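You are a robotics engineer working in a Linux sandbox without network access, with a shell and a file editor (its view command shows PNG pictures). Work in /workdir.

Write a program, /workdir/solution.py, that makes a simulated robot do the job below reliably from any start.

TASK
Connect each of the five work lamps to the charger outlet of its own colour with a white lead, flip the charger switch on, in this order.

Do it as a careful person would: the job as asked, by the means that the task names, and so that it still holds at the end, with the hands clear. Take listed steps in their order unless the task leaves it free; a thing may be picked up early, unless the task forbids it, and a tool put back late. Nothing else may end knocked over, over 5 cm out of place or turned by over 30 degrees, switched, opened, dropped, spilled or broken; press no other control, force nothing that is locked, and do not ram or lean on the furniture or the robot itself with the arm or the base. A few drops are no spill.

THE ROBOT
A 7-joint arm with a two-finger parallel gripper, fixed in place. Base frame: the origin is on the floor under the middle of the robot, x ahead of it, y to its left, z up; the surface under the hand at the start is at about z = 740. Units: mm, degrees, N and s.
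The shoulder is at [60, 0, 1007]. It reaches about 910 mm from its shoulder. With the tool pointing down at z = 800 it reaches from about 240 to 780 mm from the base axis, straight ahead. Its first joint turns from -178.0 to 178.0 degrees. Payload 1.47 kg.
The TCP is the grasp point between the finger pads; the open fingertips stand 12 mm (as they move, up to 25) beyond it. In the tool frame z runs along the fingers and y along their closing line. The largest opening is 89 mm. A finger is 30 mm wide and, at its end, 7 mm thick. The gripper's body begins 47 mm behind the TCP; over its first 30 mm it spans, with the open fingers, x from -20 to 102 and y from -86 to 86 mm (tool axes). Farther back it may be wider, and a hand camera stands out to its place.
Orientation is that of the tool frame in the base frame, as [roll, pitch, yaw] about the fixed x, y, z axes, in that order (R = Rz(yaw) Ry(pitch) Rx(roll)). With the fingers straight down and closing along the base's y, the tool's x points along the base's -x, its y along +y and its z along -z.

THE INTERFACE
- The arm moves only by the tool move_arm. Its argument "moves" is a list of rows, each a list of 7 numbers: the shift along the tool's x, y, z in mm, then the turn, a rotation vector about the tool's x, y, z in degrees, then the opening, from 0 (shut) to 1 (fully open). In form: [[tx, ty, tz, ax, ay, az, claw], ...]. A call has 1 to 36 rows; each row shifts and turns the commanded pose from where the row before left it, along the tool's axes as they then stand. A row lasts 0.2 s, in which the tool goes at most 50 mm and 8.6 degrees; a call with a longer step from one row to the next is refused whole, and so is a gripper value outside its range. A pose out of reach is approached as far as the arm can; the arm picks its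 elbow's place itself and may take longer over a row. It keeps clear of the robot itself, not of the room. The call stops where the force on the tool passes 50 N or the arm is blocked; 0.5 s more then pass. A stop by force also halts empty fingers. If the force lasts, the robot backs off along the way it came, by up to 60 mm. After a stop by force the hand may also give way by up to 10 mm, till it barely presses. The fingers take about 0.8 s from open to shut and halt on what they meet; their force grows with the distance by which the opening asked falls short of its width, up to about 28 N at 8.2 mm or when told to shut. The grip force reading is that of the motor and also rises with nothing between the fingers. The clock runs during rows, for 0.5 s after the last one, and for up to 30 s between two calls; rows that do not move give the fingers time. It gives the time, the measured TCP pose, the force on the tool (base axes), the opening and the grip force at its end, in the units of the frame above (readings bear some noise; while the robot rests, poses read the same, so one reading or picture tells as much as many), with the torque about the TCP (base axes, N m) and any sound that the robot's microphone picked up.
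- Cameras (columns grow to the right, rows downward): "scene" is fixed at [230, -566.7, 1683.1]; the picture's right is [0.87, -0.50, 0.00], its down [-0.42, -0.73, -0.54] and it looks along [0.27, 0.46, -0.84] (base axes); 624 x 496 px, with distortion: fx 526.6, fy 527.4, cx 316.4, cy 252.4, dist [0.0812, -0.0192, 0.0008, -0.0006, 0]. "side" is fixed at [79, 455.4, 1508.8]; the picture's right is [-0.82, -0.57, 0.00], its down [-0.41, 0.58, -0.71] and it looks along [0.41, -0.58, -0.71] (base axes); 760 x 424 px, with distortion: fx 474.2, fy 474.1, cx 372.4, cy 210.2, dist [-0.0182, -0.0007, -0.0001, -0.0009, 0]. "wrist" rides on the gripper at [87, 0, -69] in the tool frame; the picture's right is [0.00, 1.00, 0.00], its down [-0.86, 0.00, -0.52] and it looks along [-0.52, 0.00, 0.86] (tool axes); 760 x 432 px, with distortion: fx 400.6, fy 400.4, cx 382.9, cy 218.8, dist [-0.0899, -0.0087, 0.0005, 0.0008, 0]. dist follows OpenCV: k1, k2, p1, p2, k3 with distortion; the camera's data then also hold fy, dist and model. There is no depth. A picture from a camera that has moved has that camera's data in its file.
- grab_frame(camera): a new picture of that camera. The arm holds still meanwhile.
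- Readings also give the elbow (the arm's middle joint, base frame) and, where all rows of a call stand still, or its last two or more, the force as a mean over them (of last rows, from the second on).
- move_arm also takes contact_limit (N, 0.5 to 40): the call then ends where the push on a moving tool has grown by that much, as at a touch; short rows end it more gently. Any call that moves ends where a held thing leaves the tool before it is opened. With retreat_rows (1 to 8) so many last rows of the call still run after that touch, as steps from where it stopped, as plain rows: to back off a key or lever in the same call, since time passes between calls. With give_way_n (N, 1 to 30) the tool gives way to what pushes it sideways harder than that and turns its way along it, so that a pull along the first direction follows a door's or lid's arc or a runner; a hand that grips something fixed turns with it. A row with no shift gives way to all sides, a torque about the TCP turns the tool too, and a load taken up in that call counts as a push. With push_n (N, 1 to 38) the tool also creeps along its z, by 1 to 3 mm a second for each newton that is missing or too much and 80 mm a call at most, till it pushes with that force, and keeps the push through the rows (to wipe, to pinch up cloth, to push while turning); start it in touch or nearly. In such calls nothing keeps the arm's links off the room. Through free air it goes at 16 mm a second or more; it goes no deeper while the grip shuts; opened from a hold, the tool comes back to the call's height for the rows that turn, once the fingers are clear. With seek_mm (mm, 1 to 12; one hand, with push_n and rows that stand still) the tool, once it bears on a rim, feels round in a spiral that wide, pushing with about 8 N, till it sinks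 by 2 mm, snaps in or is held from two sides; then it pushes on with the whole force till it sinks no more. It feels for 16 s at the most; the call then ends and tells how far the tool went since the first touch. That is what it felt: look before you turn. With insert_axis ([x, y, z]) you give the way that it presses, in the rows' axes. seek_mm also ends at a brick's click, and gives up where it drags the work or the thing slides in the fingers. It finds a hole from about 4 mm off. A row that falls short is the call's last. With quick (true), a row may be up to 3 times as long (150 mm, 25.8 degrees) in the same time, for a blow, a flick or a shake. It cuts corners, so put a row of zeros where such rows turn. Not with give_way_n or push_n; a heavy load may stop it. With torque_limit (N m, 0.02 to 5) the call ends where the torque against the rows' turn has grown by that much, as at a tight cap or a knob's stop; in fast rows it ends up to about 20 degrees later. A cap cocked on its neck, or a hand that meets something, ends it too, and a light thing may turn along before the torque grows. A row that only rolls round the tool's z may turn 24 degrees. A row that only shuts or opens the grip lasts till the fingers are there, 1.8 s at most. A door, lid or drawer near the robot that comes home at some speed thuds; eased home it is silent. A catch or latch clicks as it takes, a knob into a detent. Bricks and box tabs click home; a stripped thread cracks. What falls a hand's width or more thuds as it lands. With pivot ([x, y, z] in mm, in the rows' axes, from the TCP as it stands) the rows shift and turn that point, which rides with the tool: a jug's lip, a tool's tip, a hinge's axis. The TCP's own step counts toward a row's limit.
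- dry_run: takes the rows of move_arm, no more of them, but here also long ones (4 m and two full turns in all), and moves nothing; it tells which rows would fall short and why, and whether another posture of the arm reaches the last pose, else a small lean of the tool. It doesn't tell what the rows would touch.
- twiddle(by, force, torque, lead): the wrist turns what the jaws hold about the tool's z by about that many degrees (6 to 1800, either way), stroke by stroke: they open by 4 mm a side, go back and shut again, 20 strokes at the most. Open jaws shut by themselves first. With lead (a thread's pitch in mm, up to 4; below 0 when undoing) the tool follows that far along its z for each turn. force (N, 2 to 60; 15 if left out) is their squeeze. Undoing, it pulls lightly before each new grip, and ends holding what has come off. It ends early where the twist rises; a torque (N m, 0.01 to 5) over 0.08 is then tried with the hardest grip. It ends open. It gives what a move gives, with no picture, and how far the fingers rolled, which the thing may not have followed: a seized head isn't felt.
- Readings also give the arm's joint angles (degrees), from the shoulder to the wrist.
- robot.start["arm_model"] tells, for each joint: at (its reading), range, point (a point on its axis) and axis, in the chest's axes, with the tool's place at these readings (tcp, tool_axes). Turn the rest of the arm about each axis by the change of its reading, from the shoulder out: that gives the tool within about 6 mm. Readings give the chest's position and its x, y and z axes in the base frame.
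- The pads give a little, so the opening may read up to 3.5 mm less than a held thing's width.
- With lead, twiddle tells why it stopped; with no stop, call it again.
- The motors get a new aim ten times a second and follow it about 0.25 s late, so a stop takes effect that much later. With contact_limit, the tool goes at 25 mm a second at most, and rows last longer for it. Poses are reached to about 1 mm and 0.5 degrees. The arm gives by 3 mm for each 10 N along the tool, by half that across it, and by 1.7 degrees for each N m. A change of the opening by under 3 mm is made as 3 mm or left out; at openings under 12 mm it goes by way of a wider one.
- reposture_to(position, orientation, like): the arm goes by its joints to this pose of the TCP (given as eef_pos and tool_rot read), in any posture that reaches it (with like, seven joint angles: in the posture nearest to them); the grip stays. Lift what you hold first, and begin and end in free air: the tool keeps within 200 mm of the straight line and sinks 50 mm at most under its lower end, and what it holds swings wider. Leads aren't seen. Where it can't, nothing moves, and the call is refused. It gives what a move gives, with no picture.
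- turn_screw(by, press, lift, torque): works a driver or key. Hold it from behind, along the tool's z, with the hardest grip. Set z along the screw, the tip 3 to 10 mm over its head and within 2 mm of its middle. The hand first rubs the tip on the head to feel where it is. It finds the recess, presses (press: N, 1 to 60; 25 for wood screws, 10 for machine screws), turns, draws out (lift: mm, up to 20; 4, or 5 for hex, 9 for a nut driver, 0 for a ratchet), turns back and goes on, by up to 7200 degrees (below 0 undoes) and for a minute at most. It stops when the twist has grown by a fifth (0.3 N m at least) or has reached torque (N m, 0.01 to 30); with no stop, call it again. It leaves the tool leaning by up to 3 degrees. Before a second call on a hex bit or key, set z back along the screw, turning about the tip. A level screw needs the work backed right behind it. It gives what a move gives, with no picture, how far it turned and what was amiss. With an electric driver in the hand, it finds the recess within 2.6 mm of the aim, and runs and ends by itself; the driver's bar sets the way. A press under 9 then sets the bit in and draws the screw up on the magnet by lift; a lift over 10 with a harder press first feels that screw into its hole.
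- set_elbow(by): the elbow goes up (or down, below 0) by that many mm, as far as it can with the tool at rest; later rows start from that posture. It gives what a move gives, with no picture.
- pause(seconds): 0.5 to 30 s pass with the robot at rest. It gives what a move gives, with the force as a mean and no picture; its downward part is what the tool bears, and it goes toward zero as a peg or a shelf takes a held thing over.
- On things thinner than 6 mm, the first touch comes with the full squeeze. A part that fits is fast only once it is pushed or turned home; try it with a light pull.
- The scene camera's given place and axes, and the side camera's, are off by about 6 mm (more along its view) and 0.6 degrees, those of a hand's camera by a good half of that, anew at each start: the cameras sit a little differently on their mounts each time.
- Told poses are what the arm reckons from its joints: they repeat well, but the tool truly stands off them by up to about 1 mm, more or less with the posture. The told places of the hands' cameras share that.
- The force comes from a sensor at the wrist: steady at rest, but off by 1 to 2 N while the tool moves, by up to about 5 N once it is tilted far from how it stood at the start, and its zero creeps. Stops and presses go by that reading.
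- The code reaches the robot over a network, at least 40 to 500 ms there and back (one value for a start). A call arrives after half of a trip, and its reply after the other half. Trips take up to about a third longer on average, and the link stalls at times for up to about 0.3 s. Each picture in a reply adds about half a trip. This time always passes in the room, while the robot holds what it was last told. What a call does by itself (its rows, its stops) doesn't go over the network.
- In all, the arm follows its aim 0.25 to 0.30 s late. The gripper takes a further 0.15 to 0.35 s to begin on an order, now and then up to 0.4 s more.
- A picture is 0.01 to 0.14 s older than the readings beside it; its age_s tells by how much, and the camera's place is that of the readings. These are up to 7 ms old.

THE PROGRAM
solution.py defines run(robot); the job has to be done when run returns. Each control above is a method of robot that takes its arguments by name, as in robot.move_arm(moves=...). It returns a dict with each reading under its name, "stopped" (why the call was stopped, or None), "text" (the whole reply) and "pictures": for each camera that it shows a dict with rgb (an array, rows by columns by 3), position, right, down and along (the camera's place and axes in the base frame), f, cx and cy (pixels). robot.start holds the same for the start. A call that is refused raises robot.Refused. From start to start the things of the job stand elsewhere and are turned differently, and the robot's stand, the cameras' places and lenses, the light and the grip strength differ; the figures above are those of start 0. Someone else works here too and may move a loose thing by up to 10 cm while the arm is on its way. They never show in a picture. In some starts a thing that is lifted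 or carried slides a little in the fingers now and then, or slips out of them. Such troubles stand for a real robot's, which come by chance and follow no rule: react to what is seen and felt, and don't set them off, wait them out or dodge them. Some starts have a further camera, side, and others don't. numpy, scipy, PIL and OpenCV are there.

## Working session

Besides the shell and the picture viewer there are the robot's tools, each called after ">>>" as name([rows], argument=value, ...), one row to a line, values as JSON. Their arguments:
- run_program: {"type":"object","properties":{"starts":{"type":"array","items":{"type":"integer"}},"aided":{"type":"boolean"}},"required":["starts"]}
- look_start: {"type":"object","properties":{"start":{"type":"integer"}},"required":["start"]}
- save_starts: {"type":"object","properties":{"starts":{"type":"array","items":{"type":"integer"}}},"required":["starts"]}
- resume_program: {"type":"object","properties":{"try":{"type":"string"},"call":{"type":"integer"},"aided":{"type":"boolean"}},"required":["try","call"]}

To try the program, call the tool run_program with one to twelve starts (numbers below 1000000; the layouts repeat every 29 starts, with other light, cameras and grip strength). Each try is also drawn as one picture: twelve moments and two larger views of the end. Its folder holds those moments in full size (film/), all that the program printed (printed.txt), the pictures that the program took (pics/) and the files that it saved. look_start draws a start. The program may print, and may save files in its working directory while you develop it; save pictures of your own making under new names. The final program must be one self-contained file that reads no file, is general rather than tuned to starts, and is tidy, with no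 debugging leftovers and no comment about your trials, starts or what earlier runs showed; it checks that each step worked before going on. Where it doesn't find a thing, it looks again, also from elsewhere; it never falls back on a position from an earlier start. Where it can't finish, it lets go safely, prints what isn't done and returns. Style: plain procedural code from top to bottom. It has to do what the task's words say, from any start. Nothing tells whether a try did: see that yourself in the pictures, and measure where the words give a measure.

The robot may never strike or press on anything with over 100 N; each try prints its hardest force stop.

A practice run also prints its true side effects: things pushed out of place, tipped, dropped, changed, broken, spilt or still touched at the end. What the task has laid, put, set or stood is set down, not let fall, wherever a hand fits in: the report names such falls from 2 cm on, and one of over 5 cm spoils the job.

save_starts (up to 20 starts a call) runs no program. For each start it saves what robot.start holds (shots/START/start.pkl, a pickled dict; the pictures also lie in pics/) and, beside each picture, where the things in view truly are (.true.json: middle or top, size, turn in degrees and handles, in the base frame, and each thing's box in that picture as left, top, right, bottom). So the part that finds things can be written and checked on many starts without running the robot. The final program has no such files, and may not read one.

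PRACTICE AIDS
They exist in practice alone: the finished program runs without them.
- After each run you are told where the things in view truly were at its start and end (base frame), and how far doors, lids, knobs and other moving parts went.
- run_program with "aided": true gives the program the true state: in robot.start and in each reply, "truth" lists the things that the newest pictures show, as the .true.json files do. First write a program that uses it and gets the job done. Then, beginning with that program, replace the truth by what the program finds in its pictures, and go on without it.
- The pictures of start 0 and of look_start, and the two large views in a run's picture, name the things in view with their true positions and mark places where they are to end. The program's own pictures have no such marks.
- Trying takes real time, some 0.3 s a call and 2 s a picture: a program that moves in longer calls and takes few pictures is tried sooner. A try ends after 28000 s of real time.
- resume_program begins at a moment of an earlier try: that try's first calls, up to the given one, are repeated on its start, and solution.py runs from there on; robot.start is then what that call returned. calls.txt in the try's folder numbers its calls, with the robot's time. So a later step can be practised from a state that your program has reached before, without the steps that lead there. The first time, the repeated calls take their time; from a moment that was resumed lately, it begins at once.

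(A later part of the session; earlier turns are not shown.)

```bash
cd /workdir && cat dev/p4_leads.py && cat dev/p5_motion.py
```

```text
# ---------------------------------------------------------------- finding the leads

def table_map(views, first, second, favourite=None):
    """How white the table is over a rectangle, in 1 mm cells, each from the views that look down on it best."""
    coarse = grid(first, second, 4.0)
    points = np.dstack([coarse, np.full(coarse.shape[:2], TABLE + PLUG_HEIGHT)])
    white, total = 0.0, 1e-9

    def finer(values):
        return cv2.resize(values.astype(np.float32), None, fx=4, fy=4)

    for view in views:
        columns, rows = map(finer, project(view, points))
        sight = points - view.position
        weight = finer((sight[..., 2] ** 2 / (sight ** 2).sum(axis=-1)) ** 12 * (1e5 if view is favourite else 1))
        weight *= cv2.remap(np.uint8(view.open), columns, rows, cv2.INTER_NEAREST)
        white += weight * cv2.remap(np.float32(view.white), columns, rows, cv2.INTER_LINEAR)
        total += weight
    return SimpleNamespace(origin=coarse[0, 0] - 1.5, white=white / total, seen=total > 1e-8)


def map_values(plan, image, points):
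    cells = np.moveaxis(points[..., :2] - plan.origin, -1, 0)
    return ndimage.map_coordinates(image, cells, order=1, output=float)


def plug_scores(plan, centres, heading):
    """How much the map looks like a plug with this heading at each of the centres: 1 at best."""
    ahead, left = grid((-36, 30), (-10, 10), 2.0).reshape(-1, 2).T
    half_width = np.interp(ahead, (-24, -14, -12, 13, 15, 21, 24), (2.2, 4.6, 6.8, 6.8, 2.3, 2.2, -2.0))
    outline = np.clip(0.5 + (half_width - np.abs(left)) / 3, 0, 1)
    patch = np.outer(ahead, unit(heading)) + np.outer(left, unit(heading + 90))
    excess = map_values(plan, plan.white, centres[:, None] + patch) - outline
    missing = np.minimum(excess, 0) ** 2 @ np.where(ahead > 14, 0.3, 1.0)
    return 1 - (missing + 0.25 * (np.maximum(excess, 0) ** 2).sum(axis=1)) / 30


def off_the_rack(bot, points):
    """Which points are neither on the rack nor on a plug in a socket."""
    ahead, left = offsets(bot.charger, points)
    free = (ahead < np.where(np.abs(left) < 150, -5, 6)) | (ahead > 110)
    free |= (left < SLOTS[0] - 45) | (left > SLOTS[-1] + 45)
    for socket in bot.plugged:
        ahead, left = offsets(socket_place(bot, socket), points)
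        free &= (ahead < -26) | (np.abs(left) > 18)
    return free


def find_plugs(bot, plan):
    """What looks like loose plugs on the table, the clearest first."""
    thick = cv2.distanceTransform(np.uint8(plan.white > 0.45), cv2.DIST_L2, 5)
    centres = plan.origin + 2 * np.argwhere(((thick > 4.8) & (thick < 12.0))[::2, ::2])
    centres = centres[off_the_rack(bot, centres)]
    if not len(centres):
        return []
    headings = np.arange(0.0, 360.0, 7.5)
    scores = np.array([plug_scores(plan, centres, heading) for heading in headings])
    plugs = []
    while scores.max() > 0.35 and len(plugs) < 12:
        turn, index = np.unravel_index(scores.argmax(), scores.shape)
        near = centres[index] + grid((-1.5, 1.5), (-1.5, 1.5), 0.5).reshape(-1, 2)
        finer = headings[turn] + np.arange(-6.0, 6.1, 1.5)
        fine = np.array([plug_scores(plan, near, heading) for heading in finer])
        turn, index = np.unravel_index(fine.argmax(), fine.shape)
        plugs.append(placed(near[index], wrap(finer[turn]), score=fine.max(), cable=None, anchor=None))
        ahead, left = offsets(plugs[-1], centres)
        scores[:, (np.abs(ahead) < 24) & (np.abs(left) < 9)] = 0
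    return plugs


def follow_cable(plan, start, plugs):
    """Follow the cable behind a plug along many smooth ways at once.

    Gives, for each of the plugs, the cost and the points of the best way that ends in it after a lead's length.
    The likeliest first stretch of the cable is noted in the plug it starts from.
    """
    step, turns = CABLE_STEP, np.radians([-28, -18, -10, -4, 0, 4, 10, 18, 28])
    cable = np.where(plan.seen, np.minimum(1.4 * cv2.GaussianBlur(plan.white, (0, 0), 1.0), 1), 0.7)
    ways = beside(start, -PLUG_TIP)[None, None, :2]
    angles, costs = np.radians([start.heading + 180]), np.zeros(1)
    best = [(np.inf, None)] * len(plugs)
    for count in range(1, int((CABLE_LENGTH + 40) / step)):
        parents = np.repeat(np.arange(len(ways)), len(turns))
        bends = np.tile(turns, len(ways))
        angles = angles[parents] + bends
        points = ways[parents, -1] + step * np.stack([np.cos(angles), np.sin(angles)], axis=1)
        costs = costs[parents] + 1 - map_values(plan, cable, points) + 2.5 * bends ** 2
        order = np.argsort(costs)
        states = np.round(np.c_[points / 2, np.degrees(angles) % 360 / 10][order]) @ (1e6, 1e2, 1)
        keep = order[np.sort(np.unique(states, return_index=True)[1])[:600]]
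        ways = np.concatenate([ways[parents[keep]], points[keep, None]], axis=1)
        angles, costs = angles[keep], costs[keep]
        if count * step <= 200:
            start.cable = ways[0]
        if count * step < CABLE_LENGTH - 50:
            continue
        for index, plug in enumerate(plugs):
            miss = np.linalg.norm(ways[:, -1] - beside(plug, -PLUG_TIP)[:2], axis=1)
            askew = wrap(np.degrees(angles) - plug.heading)
            totals = costs + (miss / 4) ** 2 + (askew / 20) ** 2 + ((count * step - CABLE_LENGTH) / 12) ** 2
            if totals.min() < best[index][0]:
                best[index] = (totals.min(), ways[totals.argmin()])
    return best


def best_pairs(costs, spare, most):
    """The cheapest way to join ends in at most so many pairs, where an end left single costs its spare value."""
    def search(ends, left):
        if len(ends) < 2 or not left:
            return sum(spare[end] for end in ends), []
        first, rest = ends[0], ends[1:]
        total, pairs = search(rest, left)
        options = [(total + spare[first], pairs)]
        for other in rest:
            if costs[first, other] < spare[first] + spare[other]:
                total, pairs = search(tuple(end for end in rest if end != other), left - 1)
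                options.append((total + costs[first, other], pairs + [(first, other)]))
        return min(options)

    search = functools.cache(search)
    return search(tuple(range(len(spare))), most)[1]


def same_place(plug, other):
    return np.linalg.norm(plug.at - other.at) < 12 and abs(wrap(plug.heading - other.heading)) < 25


def find_leads(bot, views):
    """The leads that still have a loose plug.

    Each has its loose plugs, the socket that holds its other end (or None), and the angle by which its cable turns.
    """
    centres = np.array([view.position[:2] for view in views])
    area = list(zip(centres.min(axis=0) - (200, 330), centres.max(axis=0) + (190, 330)))
    plan = table_map(views, *area)
    held = [socket for socket in bot.plugged if other_end(socket) not in bot.plugged]
    loose = 2 * len(HUES) - len(bot.plugged)
    plugs = find_plugs(bot, plan)[:loose + 2]
    traces = [follow_cable(plan, plug, plugs) for plug in plugs]
    for socket in held:
        place = socket_place(bot, socket)
        view = min(views, key=lambda view: np.linalg.norm(view.position[:2] - place.at))
        sight = beside(place, -PLUG_SEATED, 0, SOCKET_HEIGHT) - view.position
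        shown = view.position + sight * (TABLE + PLUG_HEIGHT - view.position[2]) / sight[2]
        traces.append(follow_cable(table_map(views, *area, favourite=view), placed(shown, place.heading), plugs))

    count = len(plugs)
    traced = np.full((len(traces), len(traces)), np.inf)
    traced[:, :count] = [[min(cost, 70.0) for cost, _ in trace] for trace in traces]
    traced = np.minimum(traced, traced.T)
    costs = traced.copy()
    for first, second in itertools.combinations(range(count), 2):
        costs[first, second] += min(np.linalg.norm(plugs[first].at - plugs[second].at), 100) / 25
    for lead in bot.leads:
        ends = [index for index, plug in enumerate(plugs) if any(same_place(plug, known) for known in lead.plugs)]
        ends += [count + index for index, socket in enumerate(held) if socket == lead.socket]
        if len(ends) == 2:
            costs[ends[0], ends[1]] -= 3
    spare = [100 * (plug.score - 0.5) for plug in plugs] + [63.0] * len(held)
    pairs = best_pairs(costs, spare, (loose + len(held)) // 2)

    doubtful = [pair for pair in pairs if traced[pair] > 30]
    by_elimination = len(doubtful) == 1 and 2 * len(pairs) == loose + len(held)
    leads = []
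    for first, second in pairs:
        if (first, second) in doubtful and not by_elimination:
            continue
        ends = [plugs[end] for end in (first, second) if end < count]
        cable = traces[second][first][1][::-1]
        if second < count and traces[first][second][0] < traces[second][first][0]:
            cable = traces[first][second][1]
        if (first, second) not in doubtful:
            for plug, way in zip(ends, (cable, cable[::-1])):
                plug.cable = way
        socket = held[second - count] if second >= count else None
        ends[0].anchor = socket and socket_place(bot, socket).at
        turning = np.degrees(np.unwrap(np.arctan2(*np.diff(cable, axis=0).T[::-1])))
        leads.append(SimpleNamespace(plugs=ends, socket=socket, turning=turning[-1] - turning[0]))
    bot.leads, bot.plan, bot.plugs = leads, plan, plugs
    return leads


def find_again(bot, plan, plug):
    """The plug as a closer map shows it, or None if it isn't there."""
    return next((found for found in find_plugs(bot, plan) if same_place(found, plug)), None)


def heading_is_sure(plan, plug):
    """Whether a plug fits the map much better than it would the other way round."""
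    near = plug.at + grid((-6, 6), (-6, 6)).reshape(-1, 2)
    return plug.score > plug_scores(plan, near, plug.heading + 180).max() + 0.15


def room_beside(plan, plug, stretch, width=21):
    """Whether no cable or other plug lies within a width of a stretch of a plug."""
    ahead, left = grid(stretch, (-width, width)).reshape(-1, 2).T
    zone = np.abs(left) > np.interp(ahead, (-23, -16, 15, 18), (6.5, 10.5, 10.5, 7.0))
    return (map_values(plan, plan.white, beside(plug, ahead[zone], left[zone])) > 0.45).sum() < 4


def plug_is_free(plan, plug):
    """Whether the fingers can come down and shut on a plug, and nothing lies across its tip."""
    return room_beside(plan, plug, (-26, 11)) and room_beside(plan, plug, (12, 18), 12)


def free_cable(plan, place):
    """The cable's middle near a place if the fingers have room on both its sides there, else None."""
    trials = [placed(beside(place, 0, left), place.heading + turn)
              for left in range(-7, 8) for turn in range(-12, 13, 4)]
    hold = max(trials, key=lambda trial: map_values(plan, plan.white, patch(trial, (-16, 16), (-1, 1), step=2)).mean())
    middle, *sides = (map_values(plan, plan.white, patch(hold, (-17, 17), span))
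                      for span in ((0, 0), (6, 17), (-17, -6)))
    return hold if middle.mean() > 0.6 and (np.array(sides) > 0.45).sum() < 3 else None


def other_end(socket):
    return socket[0], "outlet" if socket[1] == "lamp" else "lamp"


# ---------------------------------------------------------------- moving the arm
# A pose is [x, y, z, yaw, tilt, lean]. With no tilt or lean the fingers point down and the camera stands out
# towards the bearing yaw. Tilt swings the fingers towards the camera's side, lean along their closing line.
# Yaw isn't wrapped, so that it also tells which way round the wrist is wound.

def tool_axes(pose):
    yaw, tilt, lean = pose[3:]
    return Rotation.from_euler("ZXY", [yaw, lean, -tilt], degrees=True).as_matrix() @ np.diag([1.0, -1.0, -1.0])


def pose_with(point, in_tool, yaw, tilt=0.0, lean=0.0):
    """The pose that brings a point of the tool frame to a base-frame point."""
    pose = np.array([0, 0, 0, yaw, tilt, lean], float)
    pose[:3] = point - tool_axes(pose) @ in_tool
    return pose


def raised(pose, by):
    return pose + (0, 0, by, 0, 0, 0)


def present_pose(bot):
    """The measured pose, with the yaw wound as the wrist's last joint is."""
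    position = np.array(bot.reply["eef_pos"], float)
    axes = Rotation.from_euler("xyz", bot.reply["tool_rot"], degrees=True).as_matrix()
    yaw, lean, tilt = Rotation.from_matrix(axes @ np.diag([1.0, -1.0, -1.0])).as_euler("ZXY", degrees=True)
    wound = bearing(position[:2] - SHOULDER) - bot.reply["joint angles"][6]
    return np.r_[position, wound + wrap(yaw - wound), -tilt, lean]


def path_through(poses, step=45.0, turn=8.0):
    path = [poses[0]]
    for start, end in zip(poses, poses[1:]):
        change = end - start
        count = int(max(np.linalg.norm(change[:3]) / step, np.linalg.norm(change[3:]) / turn)) + 1
        path.extend(np.linspace(start, end, count + 1)[1:])
    return path


def rows_along(path, opening):
    """The rows of move_arm that lead from pose to pose."""
    rows = []
    for start, end in zip(path, path[1:]):
        back = tool_axes(start).T
        turn = Rotation.from_matrix(back @ tool_axes(end)).as_rotvec(degrees=True)
        rows.append([float(value) for value in (*(back @ (end[:3] - start[:3])), *turn, opening / FULL_OPENING)])
    return rows


def keep_reply(bot, reply, aim):
    """Note a reply, any snap heard in it and the commanded pose; True if the call ran to its end.

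    Rows count from the commanded pose. It differs from the measured one only under load.
    """
    bot.reply = reply
    bot.snapped = bot.snapped or "snap" in reply["text"]
    here = present_pose(bot)
    whole = not reply["stopped"] and "out of reach" not in reply["text"]
    astray = (np.abs(here - aim) > (2, 2, 2, 1, 1, 1)).any() and np.linalg.norm(reply["force"]) < 2
    bot.aim = aim if whole and not astray else here
    return whole


def move(bot, *poses, opening=None, step=45.0, **options):
    """Go through the poses in straight lines; True if the last one was reached."""
    if opening is not None:
        bot.opening = opening
    path = path_through([bot.aim, *poses, poses[-1]], step)
    for first in range(0, len(path) - 1, 36):
        part = path[first:first + 37]
        if not keep_reply(bot, bot.robot.move_arm(moves=rows_along(part, bot.opening), **options), part[-1]):
            return False
    return True


def set_opening(bot, opening):
    """Open or shut the fingers where they are; gives the opening that they reached."""
    move(bot, bot.aim, opening=opening)
    return bot.reply["width"]


def can_reach(bot, *poses):
    """Whether the arm can follow straight lines through the poses from where it is."""
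    rows = rows_along(path_through([bot.aim, *poses], 150.0, 30.0), bot.opening)
    return "would fall short" not in bot.robot.dry_run(moves=rows[:36])["text"]


def hand_is_clear(bot, poses, opening):
    """Whether the hand stays off the charger, the lamps and the seated plugs along straight lines through the poses."""
    cuts = [(depth, (-16, 16), opening / 2 + thickness) for depth, thickness in FINGER_CUTS] + list(BODY_CUTS)
    hand = np.vstack([corners((np.linspace(*span, 12), np.linspace(-half, half, 12), (depth,)))
                      for depth, span, half in cuts])
    points = np.vstack([pose[:3] + hand @ tool_axes(pose).T for pose in path_through(list(poses), 15.0, 15.0)])
    points = points[points[:, 2] < TABLE + 160]
    knob = ((SWITCH[0] - 8, SWITCH[0] + 8), (SWITCH[1] - 22, SWITCH[1] + 8), (0, 88))
    things = [(bot.charger, (((0, 105), (-122, 122), (0, CHARGER_HEIGHT)), knob))]
    things += [(lamp, LAMP_PARTS) for lamp in bot.lamps.values()]
    things += [(socket_place(bot, socket), (((-36, 0), (-6, 6), (0, SOCKET_HEIGHT + 6)),)) for socket in bot.plugged]
    for thing, parts in things:
        local = np.c_[np.transpose(offsets(thing, points)), points[:, 2] - TABLE]
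        for part in np.array(parts, float):
            if ((local > part[:, 0] - 3) & (local < part[:, 1] + 3)).all(axis=1).any():
                return False
    return True


def rise(bot):
    """Go straight up till the hand is over everything on the table."""
    for _ in range(3):
        if bot.aim[2] < SAFE_HEIGHT - 25:
            move(bot, raised(bot.aim, SAFE_HEIGHT - bot.aim[2]))


def overwind(pose):
    """By how much a pose would turn the wrist's last joint past its end, were the elbow upright."""
    return max(abs(bearing(pose[:2] - SHOULDER) - pose[3]) - 175, 0.0)


def wrist_can(pose):
    """Whether swinging the elbow makes up for a pose's overwind; the farther out, the less it can."""
    return overwind(pose) <= min((830 - np.linalg.norm(pose[:2] - SHOULDER)) / 8, 42)


def take_posture(bot, pose):
    """Go by the joints to a pose high over the table, as far as the wrist turns with the elbow upright."""
    rise(bot)
    azimuth = bearing(pose[:2] - SHOULDER)
    pose = np.r_[pose[:3], np.clip(pose[3], azimuth - 170, azimuth + 170), pose[4:]]
    like = [azimuth, 10.0, 0.0, 110.0, 0.0, 70.0, azimuth - pose[3]]
    orientation = Rotation.from_matrix(tool_axes(pose)).as_euler("xyz", degrees=True)
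    try:
        reply = bot.robot.reposture_to(position=pose[:3].tolist(), orientation=orientation.tolist(), like=like)
    except bot.robot.Refused:
        move(bot, pose)
        return
    keep_reply(bot, reply, pose)
    bot.aim = bot.aim + (0, 0, 0, 360 * round((present_pose(bot)[3] - bot.aim[3]) / 360), 0, 0)


def look_down(bot, places, height=380.0):
    """Views straight down from over each of the places, beginning at the nearer end of the list."""
    poses = [pose_with(np.r_[place[:2], TABLE + height], CAMERA_AT, 0.0, CAMERA_TILT) for place in places]
    if np.linalg.norm(poses[-1][:2] - bot.aim[:2]) < np.linalg.norm(poses[0][:2] - bot.aim[:2]):
        poses.reverse()
    take_posture(bot, poses[0])
    if bot.opening < FULL_OPENING:
        set_opening(bot, FULL_OPENING)
    views = [look(bot)]
    for pose in poses[1:]:
        move(bot, pose)
        views.append(look(bot))
    return views
```

```bash
cd /workdir && sed -n 1,300p dev/p6_job.py
```

```text
# ---------------------------------------------------------------- handling plugs

def survey(bot, wider=False):
    """Views of the table before the rack, in two rows."""
    lefts = np.array((-400.0, -110.0, 180.0, 470.0) if wider else (-230.0, 40.0, 310.0))
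    places = np.vstack([beside(bot.charger, -110.0, lefts), beside(bot.charger, -280.0, lefts[::-1])])
    if offsets(bot.charger, bot.aim)[1] > 40:
        places = np.roll(places[::-1], len(lefts), axis=0)
    return look_down(bot, places, 430.0 if wider else 380.0)


def map_round(views, point):
    return table_map(views, *np.transpose([point - 80, point + 80]))


def look_over(bot, point):
    """The map round a point from straight over it, where hanging cables too show at their true places."""
    return map_round(look_down(bot, [point], 310.0), point)


def plug_grip(plug, yaw, ahead=-GRIP_BACK):
    """The pose that takes a lying plug, with the fingertips just over the table."""
    return np.r_[beside(plug, ahead, 0, FINGERTIP + 1.5), yaw, 0.0, 0.0]


def within_reach(grip):
    return 230 < np.linalg.norm(grip[:2] - SHOULDER) < 712 and wrist_can(grip)


def cable_grips(bot, hold):
    """The poses in which the hand can take a cable that lies at a place."""
    grips = [np.r_[beside(hold, 0, 0, FINGERTIP + 0.6), wrap(hold.heading + side), 0.0, 0.0] for side in (0, 180)]
    grips = [grip for grip in grips if within_reach(grip) and hand_is_clear(bot, [grip], PLUG_OPENING)]
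    return sorted(grips, key=lambda grip: abs(grip[3]))


def hover(bot, grip):
    """Go over a grip, near enough for a close look."""
    take_posture(bot, raised(grip, SAFE_HEIGHT - grip[2]))
    return move(bot, raised(grip, 65), opening=30.0)


def take(bot, grip, opening):
    """Come down to a grip from over it and shut the fingers; gives their opening, or 0 if they landed on something."""
    for height in (45, 16):
        move(bot, raised(grip, height), opening=opening)
        move(bot, grip, contact_limit=4)
        if present_pose(bot)[2] < grip[2] + 1.5:
            return set_opening(bot, 0.0)
    return 0.0


def holds_plug(bot):
    return bot.opening == 0 and bot.reply["width"] > 8


def let_go(bot, opening=PLUG_OPENING, **options):
    """Open the fingers a little and draw them off, up to the safe height; True if nothing held them back."""
    set_opening(bot, opening)
    axes = tool_axes(bot.aim)
    back, clear = (bot.aim + np.r_[axes @ (3, 0, depth), 0, 0, 0] for depth in (-6, -40))
    return move(bot, back, clear, raised(clear, SAFE_HEIGHT - clear[2]), **options)


def set_down(bot, height, opening):
    """Lower what the hand holds where it is and let go; if a cable clings to the fingers, slacken it and open wider."""
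    if bot.opening == 0 and bot.reply["width"] > 0.8:
        move(bot, np.r_[bot.aim[:2], height, bot.aim[3:]], contact_limit=4)
    for wider in (0.0, 18.0, 36.0):
        if let_go(bot, opening + wider, contact_limit=6):
            return
        slacker = bot.aim[:2] + 25 * unit(bearing(bot.reply["force"]))
        move(bot, np.r_[slacker, CARRY_HEIGHT, bot.aim[3:]], contact_limit=6)


def clutter(bot, plug, length):
    """The table's map without a plug and the first length of its cable; what wasn't seen counts as taken."""
    others = np.float32(bot.plan.white + ~bot.plan.seen)
    own = np.vstack([beside(plug, PLUG_TIP)[:2], plug.cable[:int(length / CABLE_STEP)]]) - bot.plan.origin
    return cv2.polylines(others, [np.int32(own[:, ::-1])], False, 0, 16)


def remoteness(bot, plug, points, trail=0.0):
    """How badly points lie for the arm, and for a lead held so far from its plug that may be fast at its other end."""
    ahead, left = offsets(bot.charger, points)
    costs = np.maximum(np.abs(np.linalg.norm(points - SHOULDER, axis=1) - 490) - 190, 0) / 5
    costs += np.maximum(ahead + 115, 0) / 25 + np.maximum(np.abs(left - 40) - 370, 0) / 10
    if plug.anchor is not None:
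        costs += np.maximum(np.linalg.norm(points - plug.anchor, axis=1) + trail + 50 - CABLE_LENGTH, 0) / 10
    return costs


def free_places(bot, plug, hold, trail):
    """Where to draw a hold on a lead so that its plug, trailing by so much, comes to lie free; the best first."""
    others = clutter(bot, plug, trail + 40)
    pulls = grid((-250, 250), (-250, 250), 20.0).reshape(-1, 2)
    ends, lengths = hold.at + pulls, np.linalg.norm(pulls, axis=1)
    span = np.linalg.norm(plug.at - ends, axis=1) + 1e-6
    rests = ends + (plug.at - ends) * np.minimum(trail / span, 1)[:, None]
    crossed = map_values(bot.plan, others, np.linspace(hold.at, ends, 150)).mean(axis=0)
    costs = (0.25 * crossed + 1 / 150) * lengths + 30 * map_values(bot.plan, ndimage.uniform_filter(others, 70), rests)
    costs += np.maximum(trail + 90 - span, 0) / 10 + (1 + pulls @ unit(hold.heading) / lengths) ** 2
    costs += remoteness(bot, plug, ends, trail) + remoteness(bot, plug, rests)
    return ends[np.argsort(costs)[:60]]


def find_hold(bot, plug, plan, seen_from):
    """The nearest free stretch of a plug's cable where no grip has failed yet, and its distance along the lead."""
    for index in range(4, min(len(plug.cable) - 3, 58), 2):
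        place = placed(plug.cable[index], bearing(plug.cable[index - 3] - plug.cable[index + 3]))
        has_failed = any(np.linalg.norm(place.at - failed) < 22 for failed in bot.failed_holds[-6:])
        if has_failed or not cable_grips(bot, place):
            continue
        if plan is None or np.linalg.norm(place.at - seen_from) > 50:
            seen_from = plug.cable[min(index + 6, len(plug.cable) - 1)]
            plan = look_over(bot, seen_from)
        hold = free_cable(plan, place)
        if hold and cable_grips(bot, hold):
            return hold, PLUG_TIP + CABLE_STEP * index
    return None, None


def draw_out(bot, plug, plan=None):
    """Draw a plug that the fingers can't get at to a free spot, by its cable.

    The hand stays low, so that the plug slides out from under other cables, but not near the rack, where those hang.
    """
    hold, trail = find_hold(bot, plug, plan, plug.at)
    if hold is None:
        return
    bot.failed_holds.append(hold.at)
    for end, grip in itertools.product(free_places(bot, plug, hold, trail), cable_grips(bot, hold)):
        azimuth, turn = bearing(end - SHOULDER), np.clip(wrap(bearing(plug.at - end) - hold.heading), -60, 60)
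        yaw = np.clip(grip[3] + turn, azimuth - 170, azimuth + 170)
        lift = 14 if offsets(bot.charger, [hold.at, end])[0].max() < -135 else 44
        way = [raised(grip, lift), np.r_[end, grip[2] + lift, yaw, 0.0, 0.0]]
        if hand_is_clear(bot, way, CABLE_OPENING):
            if hover(bot, grip) and take(bot, grip, CABLE_OPENING) > 0.8:
                if move(bot, *way, contact_limit=4, step=15.0):
                    bot.failed_holds.pop()
                else:
                    back = way[0] - bot.aim
                    move(bot, bot.aim + back * 35 / max(np.linalg.norm(back[:3]), 35))
            set_down(bot, grip[2] + 3, PLUG_OPENING)
            return


def carry_way(bot, start, end):
    """Poses from one place to another at carrying height, backing off from the rack where the turning hand needs it."""
    start, end = (np.r_[pose[:2], CARRY_HEIGHT, pose[3:]] for pose in (start, end))
    for room in (0.0, 70.0, 100.0, 130.0):
        way = [start]
        for pose in (start, end):
            excess = max(offsets(bot.charger, pose)[0] + room, 0.0)
            way.append(pose - np.r_[excess * unit(bot.charger.heading), 0, 0, 0, 0])
        if hand_is_clear(bot, way + [end], 12.0):
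            break
    return way + [end]


def lay_down(bot, plug, yaw):
    """Carry the held plug to a free spot and let go; it gets there from behind, so as to stay pointing at the rack.

    A lead coils up when it is pushed back against its cable or folded too narrowly, so such spots are avoided.
    """
    if holds_plug(bot):
        spots = patch(bot.charger, (-240, -100), (-300, 380), step=20.0)[:, :2]
        behind = spots - 60 * unit(bot.charger.heading)
        ahead, left = offsets(placed(bot.aim, bot.charger.heading), behind)
        costs = 30 * map_values(bot.plan, ndimage.uniform_filter(clutter(bot, plug, 120), 70), spots)
        costs += remoteness(bot, plug, behind, 100) + np.hypot(ahead, left) / 150
        costs += np.maximum(-ahead - np.abs(left) / 2, 0) / 40
        if plug.anchor is not None:
            apart = offsets(placed(plug.anchor, bot.charger.heading), bot.aim)[1]
            costs += np.clip(100 - np.sign(apart) * (apart + left), 0, 150) / 50
        best = np.argmin(costs)
        first, last = (np.r_[places[best], CARRY_HEIGHT, yaw, 0.0, 0.0] for places in (behind, spots))
        move(bot, *carry_way(bot, bot.aim, first), last, contact_limit=7, step=25.0)
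    set_down(bot, TABLE + FINGERTIP + 1.5, 2 * PLUG_OPENING)


def lay_better(bot, plug, tries, plan=None):
    """Move a plug that can't go to its socket from where it lies: by a free part of itself, else by its cable.

    At every other try, a plug with no free part is taken by its upper half, over the cables that lie flat beside it.
    The camera stands out on the side of its tip, which lets the wrist turn it towards the rack from any heading.
    """
    plan = plan or look_over(bot, plug.at)
    found = find_again(bot, plan, plug)
    grips = []
    if found:
        azimuth = bearing(found.at - SHOULDER)
        yaw = azimuth + wrap(found.heading - azimuth)
        grips = [plug_grip(found, yaw, ahead) for ahead in (0, 10, -10, 20, -20)
                 if room_beside(plan, found, (ahead - 18, ahead + 18))]
        grips += [raised(plug_grip(found, yaw, 0), OVER_CABLES)] * (tries % 2)
    grip = next((grip for grip in grips if within_reach(grip) and hand_is_clear(bot, [grip], PLUG_OPENING)), None)
    if grip is None:
        draw_out(bot, plug, plan)
    elif hover(bot, grip) and 9.5 < take(bot, grip, PLUG_OPENING) < 18:
        lay_down(bot, plug, bot.charger.heading)
    else:
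        let_go(bot)
        draw_out(bot, plug)


# ---------------------------------------------------------------- the rack and its lamps

def locate_charger(bot):
    """Sweep the table for the charger; the first pictures also serve to calibrate the camera."""
    for reach in (700.0, 540.0, 820.0):
        views = look_down(bot, [(reach, left) for left in (-300.0, -70.0, 160.0)])
        if not bot.camera_error.any():
            calibrate_camera(bot, views, bot.reply["width"])
            views = [read_picture(bot, view.picture) for view in views]
        bot.charger = find_charger(views)
        if bot.charger:
            return True
    return False


def locate_lamps(bot):
    """Find all lamps that stand on the table: from over the rack, then from before and behind it."""
    bot.lamps = {}
    for ahead in (45.0, -130.0, 150.0):
        views = look_down(bot, beside(bot.charger, ahead, (-235.0, 30.0, 280.0)))
        for colour in HUES:
            lamp = bot.lamps.get(colour) or find_lamp(views, bot.charger, colour)
            if lamp:
                bot.lamps[colour] = lamp
        if len(bot.lamps) == len(HUES):
            return


def lamp_grip(lamp):
    """The pose that holds a lamp by the top of its upright, with the fingers slanting to reach far."""
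    return pose_with(beside(lamp, 75, 0, 117), (0, 0, 20), lamp.heading, 35.0)


def lower_into_slot(bot, slot):
    """Lower the held lamp till it stands on the table in the slot, stepping off the guides and the rail."""
    ahead, left = -4.0, slot
    for _ in range(7):
        pose = lamp_grip(placed(beside(bot.charger, ahead, left), bot.charger.heading))
        move(bot, np.r_[pose[:2], bot.aim[2], pose[3:]])
        if bot.reply["width"] < 55:
            return False
        free = np.array(bot.reply["ft_torque"])
        move(bot, raised(pose, -4), contact_limit=10)
        above = present_pose(bot)[2] - pose[2]
        if above < 5:
            return True
        if above > 25:
            ahead -= 9
        else:
            left -= 2.0 * np.sign((bot.reply["ft_torque"] - free)[:2] @ unit(bot.charger.heading))
        move(bot, raised(bot.aim, 5))
    return False


def return_lamp(bot, colour, slot):
    """Stand a lamp in a slot, where the rail backs it while its plug is pushed in."""
    lamp = find_lamp(look_down(bot, beside(bot.lamps[colour], 35, (-70.0, 70.0)), 340.0), bot.charger, colour)
    if lamp is None:
        return
    grip = lamp_grip(lamp)
    ahead, height = (112, 70) if offsets(bot.charger, lamp.at)[0] > 20 else (-130, 46)
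    way = [grip] + [lamp_grip(placed(beside(bot.charger, depth, slot), bot.charger.heading)) for depth in (ahead, -4)]
    way = [raised(pose, height) for pose in way]
    move(bot, raised(grip, 90), opening=77.0)
    if move(bot, raised(grip, 45)) and move(bot, grip, contact_limit=8) and set_opening(bot, 0.0) > 55:
        if move(bot, *way, step=20.0) and not lower_into_slot(bot, slot) and bot.reply["width"] > 55:
            move(bot, *way[::-1], step=20.0)
        if bot.aim[2] > grip[2] + 8 and bot.reply["width"] > 55:
            move(bot, raised(bot.aim, grip[2] - 4 - bot.aim[2]), contact_limit=10)
    set_opening(bot, 76.0)
    rise(bot)


def clear_slot(bot, slot):
    """Move away the plugs that lie where a lamp is to stand, or too close before that place."""
    for tries in range(4):
        find_leads(bot, survey(bot))
        places = [offsets(bot.charger, plug.at) for plug in bot.plugs]
        near = [plug for plug, (ahead, left) in zip(bot.plugs, places)
                if ahead > -24 and abs(left - slot) < 55 and plug.score > 0.6]
        if not near:
            return
        lay_better(bot, near[0], tries)


def arrange_lamps(bot):
    """Find the lamps; those outside the rack that still need their plug go into free slots near their outlets."""
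    while True:
        locate_lamps(bot)
        slots = {colour: slot_of(bot.charger, lamp) for colour, lamp in bot.lamps.items()}
        astray = [colour for colour, slot in slots.items() if slot is None and (colour, "lamp") not in bot.pushed]
        free = [slot for slot in SLOTS if slot not in slots.values()]
        if not astray or bot.lamp_moves >= MOST_LAMP_MOVES:
            return
```

```bash
cd /workdir && sed -n 300,600p dev/p6_job.py; cat dev/dbg.py; cat dev/rp.py
```

```text
            return
        spans = [[(slot - bot.charger.outlets[colour]) ** 2 for slot in free] for colour in astray]
        for row, column in zip(*linear_sum_assignment(spans)):
            clear_slot(bot, free[column])
            return_lamp(bot, astray[row], free[column])
            bot.lamp_moves += 1


# ---------------------------------------------------------------- plugging in

def socket_poses(socket):
    """The hand's rough poses at a socket: with the wrist wound either way round, as far as it can be there."""
    poses = [np.r_[beside(socket, -20), socket.heading + side] for side in (180, -180)]
    return [pose for pose in poses if overwind(pose) < 21 and wrist_can(pose)]


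def wrist_plans(bot, plug, socket):
    """The ways (effort, yaw at the plug, yaw at the socket) in which the wrist can take a plug to a socket."""
    plans = []
    if hand_is_clear(bot, [plug_grip(plug, plug.heading + 180)], PLUG_OPENING):
        for end, extra in itertools.product(socket_poses(socket), (-360, 0, 360)):
            turn = wrap(socket.heading - plug.heading) + extra
            grip = plug_grip(plug, end[3] - turn)
            if abs(turn) < 215 and within_reach(grip):
                plans.append((abs(turn) + overwind(grip) + 2 * overwind(end), grip[3], end[3]))
    return sorted(plans)


def cover(plugs, line):
    """About how many of the plugs a cable along a line would cover."""
    return np.exp(-(distance_to([plug.at for plug in plugs], line) / 35) ** 2).sum()


def crossings(lead, line):
    """About how often a cable along a line would cross a loose lead."""
    return np.exp(-(distance_to(lead.plugs[0].cable, line) / 20) ** 2).sum() * CABLE_STEP / 35


def connected_course(sockets):
    """Roughly where a connected lead lies: straight out from both sockets, then in a V."""
    middle = placed((sockets[0].at + sockets[1].at) / 2, sockets[0].heading)
    depth = 75 + np.sqrt(max((CABLE_LENGTH / 2 - 40) ** 2 - np.sum((sockets[0].at - middle.at) ** 2), 0))
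    return [*beside(sockets[0], (0, -75)), beside(middle, -depth), *beside(sockets[1], (-75, 0))]


def best_start(bot, lead, colour, leads):
    """How a lead is best begun for a colour: its plug and socket, the effort, and the harm to each of the leads."""
    ways = []
    for (first, second), kind in itertools.product(((0, 1), (1, 0)), ("lamp", "outlet")):
        plugs = lead.plugs[first], lead.plugs[second]
        sockets = socket_place(bot, (colour, kind)), socket_place(bot, other_end((colour, kind)))
        trips = [[beside(plug, 0), *beside(socket, (-75, 0))] for plug, socket in zip(plugs, sockets)]
        turns = [wrap(socket.heading - plug.heading) for plug, socket in zip(plugs, sockets)]
        lengths = [np.linalg.norm(plug.at - socket.at) for plug, socket in zip(plugs, sockets)]
        covered = [not plug_is_free(bot.plan, plug) for plug in plugs]
        awkward = [not wrist_plans(bot, plug, socket) for plug, socket in zip(plugs, sockets)]
        turning = lead.turning * (second - first) + turns[1] - turns[0]
        looped = abs(turning + 180 * np.sign(offsets(sockets[0], sockets[1].at)[1])) > 180
        effort = ((1.3 * lengths[0] + lengths[1]) / 500) ** 2 + 1.6 * looped + 0.3 * bot.setbacks.count((colour, kind))
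        effort += 0.9 * (covered[0] or awkward[0]) + 0.4 * covered[1] + 0.7 * awkward[1]
        effort += 0.8 * cover(plugs[1:], trips[0]) + 0.5 * (len(socket_poses(sockets[1])) < 2)
        course = connected_course(sockets)
        harms = [1.3 * cover(other.plugs, course) + 0.6 * crossings(other, course)
                 + 0.5 * sum(cover(other.plugs, trip) for trip in trips) for other in leads]
        ways.append(SimpleNamespace(plug=plugs[0], socket=(colour, kind), effort=effort, harms=harms))
    return min(ways, key=lambda way: way.effort)


def choose_plug(bot, leads):
    """The loose plug to move next and its socket.

    A begun lead comes first. Else leads get their colours and their order so that cables stay off loose plugs.
    """
    for lead in leads:
        if lead.socket:
            return lead.plugs[0], other_end(lead.socket)
    begun = [colour for colour, _ in bot.plugged]
    colours = [colour for colour in bot.lamps if colour not in begun]
    starts = [[best_start(bot, lead, colour, leads) for colour in colours] for lead in leads]
    count = min(len(leads), len(colours))
    if not count:
        return None, None

    def cost(scheme):
        order = scheme[0]
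        return sum(starts[lead][colour].effort + sum(starts[lead][colour].harms[later] for later in order[index + 1:])
                   for index, (lead, colour) in enumerate(zip(*scheme)))

    schemes = itertools.product(*(itertools.permutations(range(len(things)), count) for things in (leads, colours)))
    order, chosen = min(schemes, key=cost)
    start = starts[order[0]][chosen[0]]
    return start.plug, start.socket


def plug_pose(socket, gap, tip, yaw, lean, tilt=0.0):
    """The pose that holds a plug before a socket, with this gap between its tip and the face."""
    return pose_with(beside(socket, -gap, 0, SOCKET_HEIGHT), tip, yaw, tilt, lean)


def tip_is_caught(bot):
    """Whether the tip of the held plug sits in a hole, so that it can't be eased back and down."""
    start, inwards = bot.aim, unit(bot.charger.heading)
    push = max(-inwards @ bot.reply["force"][:2], 0.0)
    eased = start - np.r_[(2 + 0.35 * push) * inwards, 0, 0, 0, 0]
    move(bot, eased)
    free = bot.reply["force"][2]
    move(bot, raised(eased, -4))
    caught = bot.reply["force"][2] - free > 2
    move(bot, start)
    return caught


def push_home(bot, hole, pitch, yaw, lean):
    """Get a plug home that has met the socket's face or hole without a snap; False if it doesn't go in.

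    Beside the hole it feels its way in. Stuck in the hole it is let go, taken squarely and pushed harder.
    """
    if not tip_is_caught(bot):
        reply = bot.robot.move_arm(moves=[[0] * 7] * 5, push_n=24, seek_mm=5, insert_axis=plug_axis(pitch).tolist())
        keep_reply(bot, reply, bot.aim)
        bot.aim = present_pose(bot)
        if not bot.snapped and not tip_is_caught(bot):
            move(bot, bot.aim - np.r_[30 * unit(hole.heading), 0, 0, 0, 0], step=10.0)
            return False
    for force in (32, 36, 40):
        if bot.snapped or not holds_plug(bot):
            break
        set_opening(bot, PLUG_OPENING)
        move(bot, plug_pose(hole, -5, HELD_TIP, yaw, lean), step=10.0)
        if set_opening(bot, 0.0) > 8:
            move(bot, plug_pose(hole, -34, HELD_TIP, yaw, lean), contact_limit=force, step=2.0)
    return bot.snapped or holds_plug(bot)


def insert(bot, name, tip, yaw, lean):
    """From before a socket, aim the held plug at its hole and push it in; True if it went home."""
    socket = socket_place(bot, name)
    for gap, side in ((17, 0), (12, 0), (26, 0), (20, 5), (20, -5)):
        guess = placed(beside(socket, 0, side), socket.heading)
        if not move(bot, plug_pose(guess, gap, tip, yaw, lean), contact_limit=7) or not holds_plug(bot):
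            return False
        view = look(bot)
        tint = chroma(view, bot.charger, name[0])
        hole = find_hole(view, tint, guess)
        if hole:
            break
    tries = bot.setbacks.count(name)
    if not hole and not tries:
        return False
    hole = hole or socket
    tip, pitch = (tip, 0.0) if tries % 3 == 2 else measure_held_plug(view, tint, present_pose(bot), tip)
    tilt = -min(pitch, 30)
    backed = placed(beside(hole, -offsets(bot.charger, hole.at)[0]), hole.heading)
    move(bot, plug_pose(hole, 8, tip, yaw, lean, tilt), plug_pose(hole, 2, tip, yaw, lean, tilt), step=10.0)
    bot.snapped = False
    move(bot, plug_pose(backed, -22, tip, yaw, lean, tilt), contact_limit=22, step=4.0)
    return bot.snapped or (holds_plug(bot) and push_home(bot, backed, pitch, yaw, lean))


def plug_in(bot, plug, name):
    """Take a plug to the named socket; True if it went home. If not, it's left lying better for a new grip.

    A plug with a cable close by is moved first; at every other try it is taken where it lies, by its upper half.
    """
    socket, tries = socket_place(bot, name), bot.setbacks.count(name)
    plan = look_over(bot, plug.at)
    found = find_again(bot, plan, plug)
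    if found is None and not tries:
        return False
    free = found and plug_is_free(plan, found)
    plans = wrist_plans(bot, found, socket) if free or (found and tries % 2 and heading_is_sure(plan, found)) else []
    if not plans:
        lay_better(bot, plug, tries, plan)
        return False

    _, yaw, final = plans[0]
    if not hover(bot, plug_grip(found, yaw)):
        lay_better(bot, plug, tries)
        return False
    close = find_again(bot, map_round([look(bot)], found.at), found) or (tries and found)
    if not close:
        return False
    grip = raised(plug_grip(close, yaw + wrap(close.heading - found.heading)), 0 if free else OVER_CABLES)
    for lean in -np.sign(socket.at[1]) * np.array([0.0, 8.0, 15.0, 22.0, 28.0]):
        before, beyond = (plug_pose(socket, gap, HELD_TIP, final, lean) for gap in (50, -24))
        if can_reach(bot, grip, *carry_way(bot, grip, before), before, beyond):
            break
    else:
        lay_better(bot, plug, tries)
        return False

    width = take(bot, grip, PLUG_OPENING)
    if not 9.5 < width < (18 if free else 13.5):
        let_go(bot)
        if width or tries:
            draw_out(bot, plug)
        return False
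    pose = present_pose(bot)
    tip = (beside(close, PLUG_TIP, 0, max(width / 2, PLUG_HEIGHT)) - pose[:3]) @ tool_axes(pose) * (1, 0, 1)
    before, near = (plug_pose(socket, gap, tip, final, lean) for gap in (50, 35))
    carried = move(bot, *carry_way(bot, grip, before), near, contact_limit=7, step=25.0)
    if carried and insert(bot, name, tip, final, lean):
        let_go(bot)
        return True
    lay_down(bot, plug, final)
    return False


def connect_lamps(bot):
    """Move plug after plug, looking anew before each, till every lamp is joined to its outlet.

    Where no lead can be made out, look wider, and then move apart what looks like plugs.
    """
    blind = 0
    for _ in range(MOST_ROUNDS):
        views = survey(bot, wider=blind % 2 == 1)
        in_place = [lamp_in_place(views, bot.charger, colour, lamp) for colour, lamp in bot.lamps.items()]
        if sum(in_place) < len(HUES) or blind == 2:
            arrange_lamps(bot)
            views = survey(bot)
        bot.plugged = [socket for socket in sorted(bot.pushed)
                       if socket[0] in bot.lamps and plug_seen_in(views, socket_place(bot, socket))]
        if len(bot.plugged) == 2 * len(HUES) or blind > 8:
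            return
        plug, socket = choose_plug(bot, find_leads(bot, views))
        blind = blind + 1 if plug is None else 0
        likely = [plug for plug in bot.plugs if plug.score > 0.48]
        if plug is not None and plug_in(bot, plug, socket):
            bot.pushed.add(socket)
        elif plug is not None:
            bot.setbacks.append(socket)
        elif blind > 1 and likely:
            lay_better(bot, likely[blind // 2 % len(likely)], blind)


# ---------------------------------------------------------------- the switch

def switch_is_on(bot):
    """Whether the switch's dark knob has gone over and the pilot light, dark while off, is lit."""
    view = look_down(bot, [beside(bot.charger, SWITCH[0] - 10, SWITCH[1] - 7)], 330.0)[0]
    lefts = SWITCH[1] + np.arange(-26.0, 12.1, 0.5)
    flanks = sample(view, view.brightness, beside(bot.charger, SWITCH[0] + np.c_[[-7, 7]], lefts, 86)).min(axis=0)
    knob = lefts[flanks <= (flanks.min() + flanks.max()) / 2].mean()
    light = placed(beside(bot.charger, *PILOT_LIGHT), bot.charger.heading)
    pilot = sample(view, view.brightness, patch(light, (-4, 4), (-4, 3), CHARGER_HEIGHT))
    return knob < SWITCH[1] - 9 and np.percentile(pilot, 5) > 0.75 * np.median(pilot)


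def switch_on(bot):
    """Slide the switch over with the edge of the shut fingers."""
    for force in (16, 28, 40):
        start, end = (pose_with(beside(bot.charger, SWITCH[0], SWITCH[1] + left, CHARGER_HEIGHT + 8), (0, 0, FINGERTIP),
                                bot.charger.heading + 90, 0.0, -25.0) for left in (33, -4))
        take_posture(bot, raised(start, SAFE_HEIGHT - start[2]))
        set_opening(bot, 0.0)
        if move(bot, raised(start, 25)) and move(bot, start, contact_limit=6):
            move(bot, end, contact_limit=force, step=3.0)
            move(bot, start)
        if switch_is_on(bot):
            return True
    return False


# ---------------------------------------------------------------- the job

def do_job(bot):
    """Connect the lamps, then switch on; gives what is left undone, or None."""
    if not locate_charger(bot):
        return "the charger wasn't found."
    arrange_lamps(bot)
    connect_lamps(bot)
    missing = [colour for colour in HUES if not {(colour, "lamp"), (colour, "outlet")} <= set(bot.plugged)]
    if missing:
        return "these lamps aren't connected, so the charger stays off: " + ", ".join(missing)
    if not switch_on(bot):
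        return "all lamps are connected, but the charger isn't switched on."
    return None


def run(robot):
    """Do the job. All that is known about the robot and the table is kept in bot."""
    start = robot.start
    axes = Rotation.from_euler("xyz", start["tool_rot"], degrees=True).as_matrix()
    bot = SimpleNamespace(
        robot=robot, reply=start, opening=FULL_OPENING, camera_error=np.zeros(6),
        camera_offset=start["pictures"]["wrist"]["position"] - np.array(start["eef_pos"]) - axes @ CAMERA_AT,
        charger=None, lamps={}, leads=[], plugs=[], plan=None,
        pushed=set(), plugged=[], snapped=False, setbacks=[], failed_holds=[], lamp_moves=0)
    bot.aim = present_pose(bot)
    try:
        undone = do_job(bot)
    except robot.Refused as refusal:
        undone = f"the robot refused a call ({refusal})"
        if bot.opening == 0:
            move(bot, np.r_[bot.aim[:2], TABLE + FINGERTIP + 3, bot.aim[3:]], contact_limit=4)
            let_go(bot, min(bot.reply["width"] + 10, FULL_OPENING))
    rise(bot)
    print("Not done: " + undone if undone else "Done: all five lamps are connected and the charger is on.")


# ======== debugging wrapper (dev only)
import pickle, time as _time
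np.set_printoptions(precision=1, suppress=True, linewidth=200)
_LOG = open('log.txt', 'w'); _N = [0]; _B = [None]; _K = [0]; _EV = []
def _log(*a):
    print(_N[0], *a, file=_LOG); _LOG.flush()
def _f(x):
    if isinstance(x, SimpleNamespace):
        if hasattr(x, 'at'): return '<%.1f %.1f h%.1f%s>' % (*x.at, x.heading, ' s%.2f' % x.score if hasattr(x, 'score') else '')
        if hasattr(x, 'turning'): return 'L(%s %s t%.0f)' % (_f(x.plugs), x.socket, x.turning)
        return '.'
    if isinstance(x, (list, tuple)): return '[' + ' '.join(_f(v) for v in x) + ']'
    if isinstance(x, (float, np.floating)): return '%.1f' % x
    return str(x)
def _wrap(name, quiet=None):
    fn = globals()[name]
    def w(*a, **k):
        r = fn(*a, **k)
        if quiet is None or r != quiet: _log('  ', name, '' if name in ('can_reach', 'measure_held_plug', 'take', 'find_hold', 'find_leads') else _f([v for v in a if v is not _B[0] and np.ndim(v if isinstance(v, np.ndarray) else 0) < 2]), '->', _f(r))
        if name in ('plug_in', 'return_lamp', 'switch_on', 'lay_down', 'draw_out'): _EV.append((_N[0], name, a[2] if name == 'plug_in' else a[1:], r))
        return r
    globals()[name] = w
for _n in 'find_charger find_lamp find_leads find_again find_hold take find_hole measure_held_plug tip_is_caught push_home insert plug_in lay_better draw_out lay_down return_lamp lower_into_slot switch_is_on switch_on'.split(): _wrap(_n)
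for _n in 'lamp_in_place plug_seen_in can_reach'.split(): _wrap(_n, True)
_fl = find_leads
def find_leads(bot, views):
    r = _fl(bot, views); plan = bot.plan
    im = cv2.cvtColor(np.uint8(plan.white * 255), cv2.COLOR_GRAY2BGR); im[~plan.seen] = (60, 0, 0)
    im = np.ascontiguousarray(im[::-1, ::-1]); H, W = im.shape[:2]
    px = lambda q: (int(W - 1 - (q[1] - plan.origin[1])), int(H - 1 - (q[0] - plan.origin[0])))
    for p in bot.plugs:
        cv2.arrowedLine(im, px(p.at), px(p.at + 30 * unit(p.heading)), (0, 0, 255), 1, tipLength=.3); cv2.putText(im, '%.2f' % p.score, px(p.at + [9, 0]), 0, .4, (0, 255, 255), 1)
    for l in r: cv2.polylines(im, [np.int32([px(q) for q in l.plugs[0].cable])], False, (255, 128, 0), 1)
    for l in r: cv2.line(im, px(l.plugs[0].at), px(socket_place(bot, l.socket).at if l.socket else l.plugs[1].at), (0, 255, 0), 1)
    cv2.imwrite('map_%03d.png' % _N[0], im[50:, 130:-130])
    return r
_pf = plug_is_free
def plug_is_free(plan, plug):
    r = _pf(plan, plug)
    if plan is not _B[0].plan: _log('   plug_is_free', r)
    return r
_look = look
def look(bot):
    _B[0] = bot; v = _look(bot)
    pickle.dump({k: x for k, x in vars(bot).items() if k not in ('robot', 'plan', 'reply')}, open('bot_%03d.pkl' % _N[0], 'wb'))
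    return v
class _Robot:
    def __init__(s, r): s._r = r; s.start = r.start; s.Refused = r.Refused
    def __getattr__(s, n):
        def call(**k):
            _N[0] += 1
            if _N[0] > 1000: raise SystemExit('too many calls')
            try: r = getattr(s._r, n)(**k)
            except s.Refused as e:
                _log(n, 'REFUSED', e); raise
            if n == 'grab_frame': _log('pic')
            elif n == 'dry_run': _log('dry', r['text'][:110])
            else:
                ex = [l for l in r['text'].split('\n') if l.split(':')[0] not in ('t', 'eef_pos', 'tool_rot', 'force', 'ft_torque', 'width', 'gripper_force', 'joint angles', 'elbow', 'chest position', 'chest axes') and not l.startswith('joints allow')]
                _log(n[:4], len(k.get('moves', ())), {a: b for a, b in k.items() if a in ('contact_limit', 'push_n')} or '', 't%.0f' % r['t'], present_pose(SimpleNamespace(reply=r)), 'F', r['force'], 'T', r['ft_torque'], 'w', r['width'], 'j3', round(r['joint angles'][2]), 'j7', round(r['joint angles'][6]), 'e', round(r['elbow'][2]), ' | '.join(ex).replace("the force on the tool changed by as much as was asked; the commanded pose now lies on the row's line, as far along as the tool got", 'limit'))
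            return r
        return call
MOST_ROUNDS = 26
_run = run
def run(robot):
    t0 = _time.time()
    try: _run(_Robot(robot))
    finally:
        print(' '.join('%d:%s%s' % (n, a[0][0] + a[1][0].upper() if k == 'plug_in' else k[:6], '' if r or r is None else '!') for n, k, a, r in _EV), 'real %.0fs' % (_time.time() - t0), ' '.join('%s%.0f/%.0f' % (c[0], socket_place(_B[0], (c, 'outlet')).at[1], l.at[1]) for c, l in _B[0].lamps.items()))
import sys;sys.path.insert(0,'/workdir/dev')
from lib import *
import pickle,json,glob,os,re
np.set_printoptions(precision=2,suppress=True,linewidth=170)
def picfiles(run):
    calls=[int(l.split()[0]) for l in open(f'{run}/log.txt') if l.split()[1:2]==['pic']]
    fs=sorted(glob.glob(f'{run}/pics/*_wrist.png'),key=lambda f:int(os.path.basename(f).split('_')[0]))
    return dict(zip(calls,fs[len(fs)-len(calls):]))
def getbot(run,n): return SimpleNamespace(**pickle.load(open(f'{run}/bot_{n:03d}.pkl','rb')))
def getview(run,n,bot=None):
    f=picfiles(run)[n];j=json.load(open(f[:-3]+'json'));p={k:(np.array(v) if isinstance(v,list) else v) for k,v in j.items()}
    p['rgb']=cv2.imread(f)[:,:,::-1].copy();return read_picture(bot or getbot(run,n),p)
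def lab(im,t):
    im=np.ascontiguousarray(im);cv2.putText(im,str(t),(3,14),0,.5,(0,0,255),1);return im
def sheet(ims,cols,out='/workdir/view/s.jpg'):
    h=max(i.shape[0] for i in ims);w=max(i.shape[1] for i in ims)
    ims=[cv2.copyMakeBorder(i,0,h-i.shape[0],0,w-i.shape[1],0) for i in ims]
    while len(ims)%cols: ims.append(np.zeros((h,w,3),np.uint8))
    cv2.imwrite(out,np.vstack([np.hstack(ims[r:r+cols]) for r in range(0,len(ims),cols)]))
def calls(run,key): return [int(l.split()[0]) for l in open(f'{run}/log.txt') if key in l]
```

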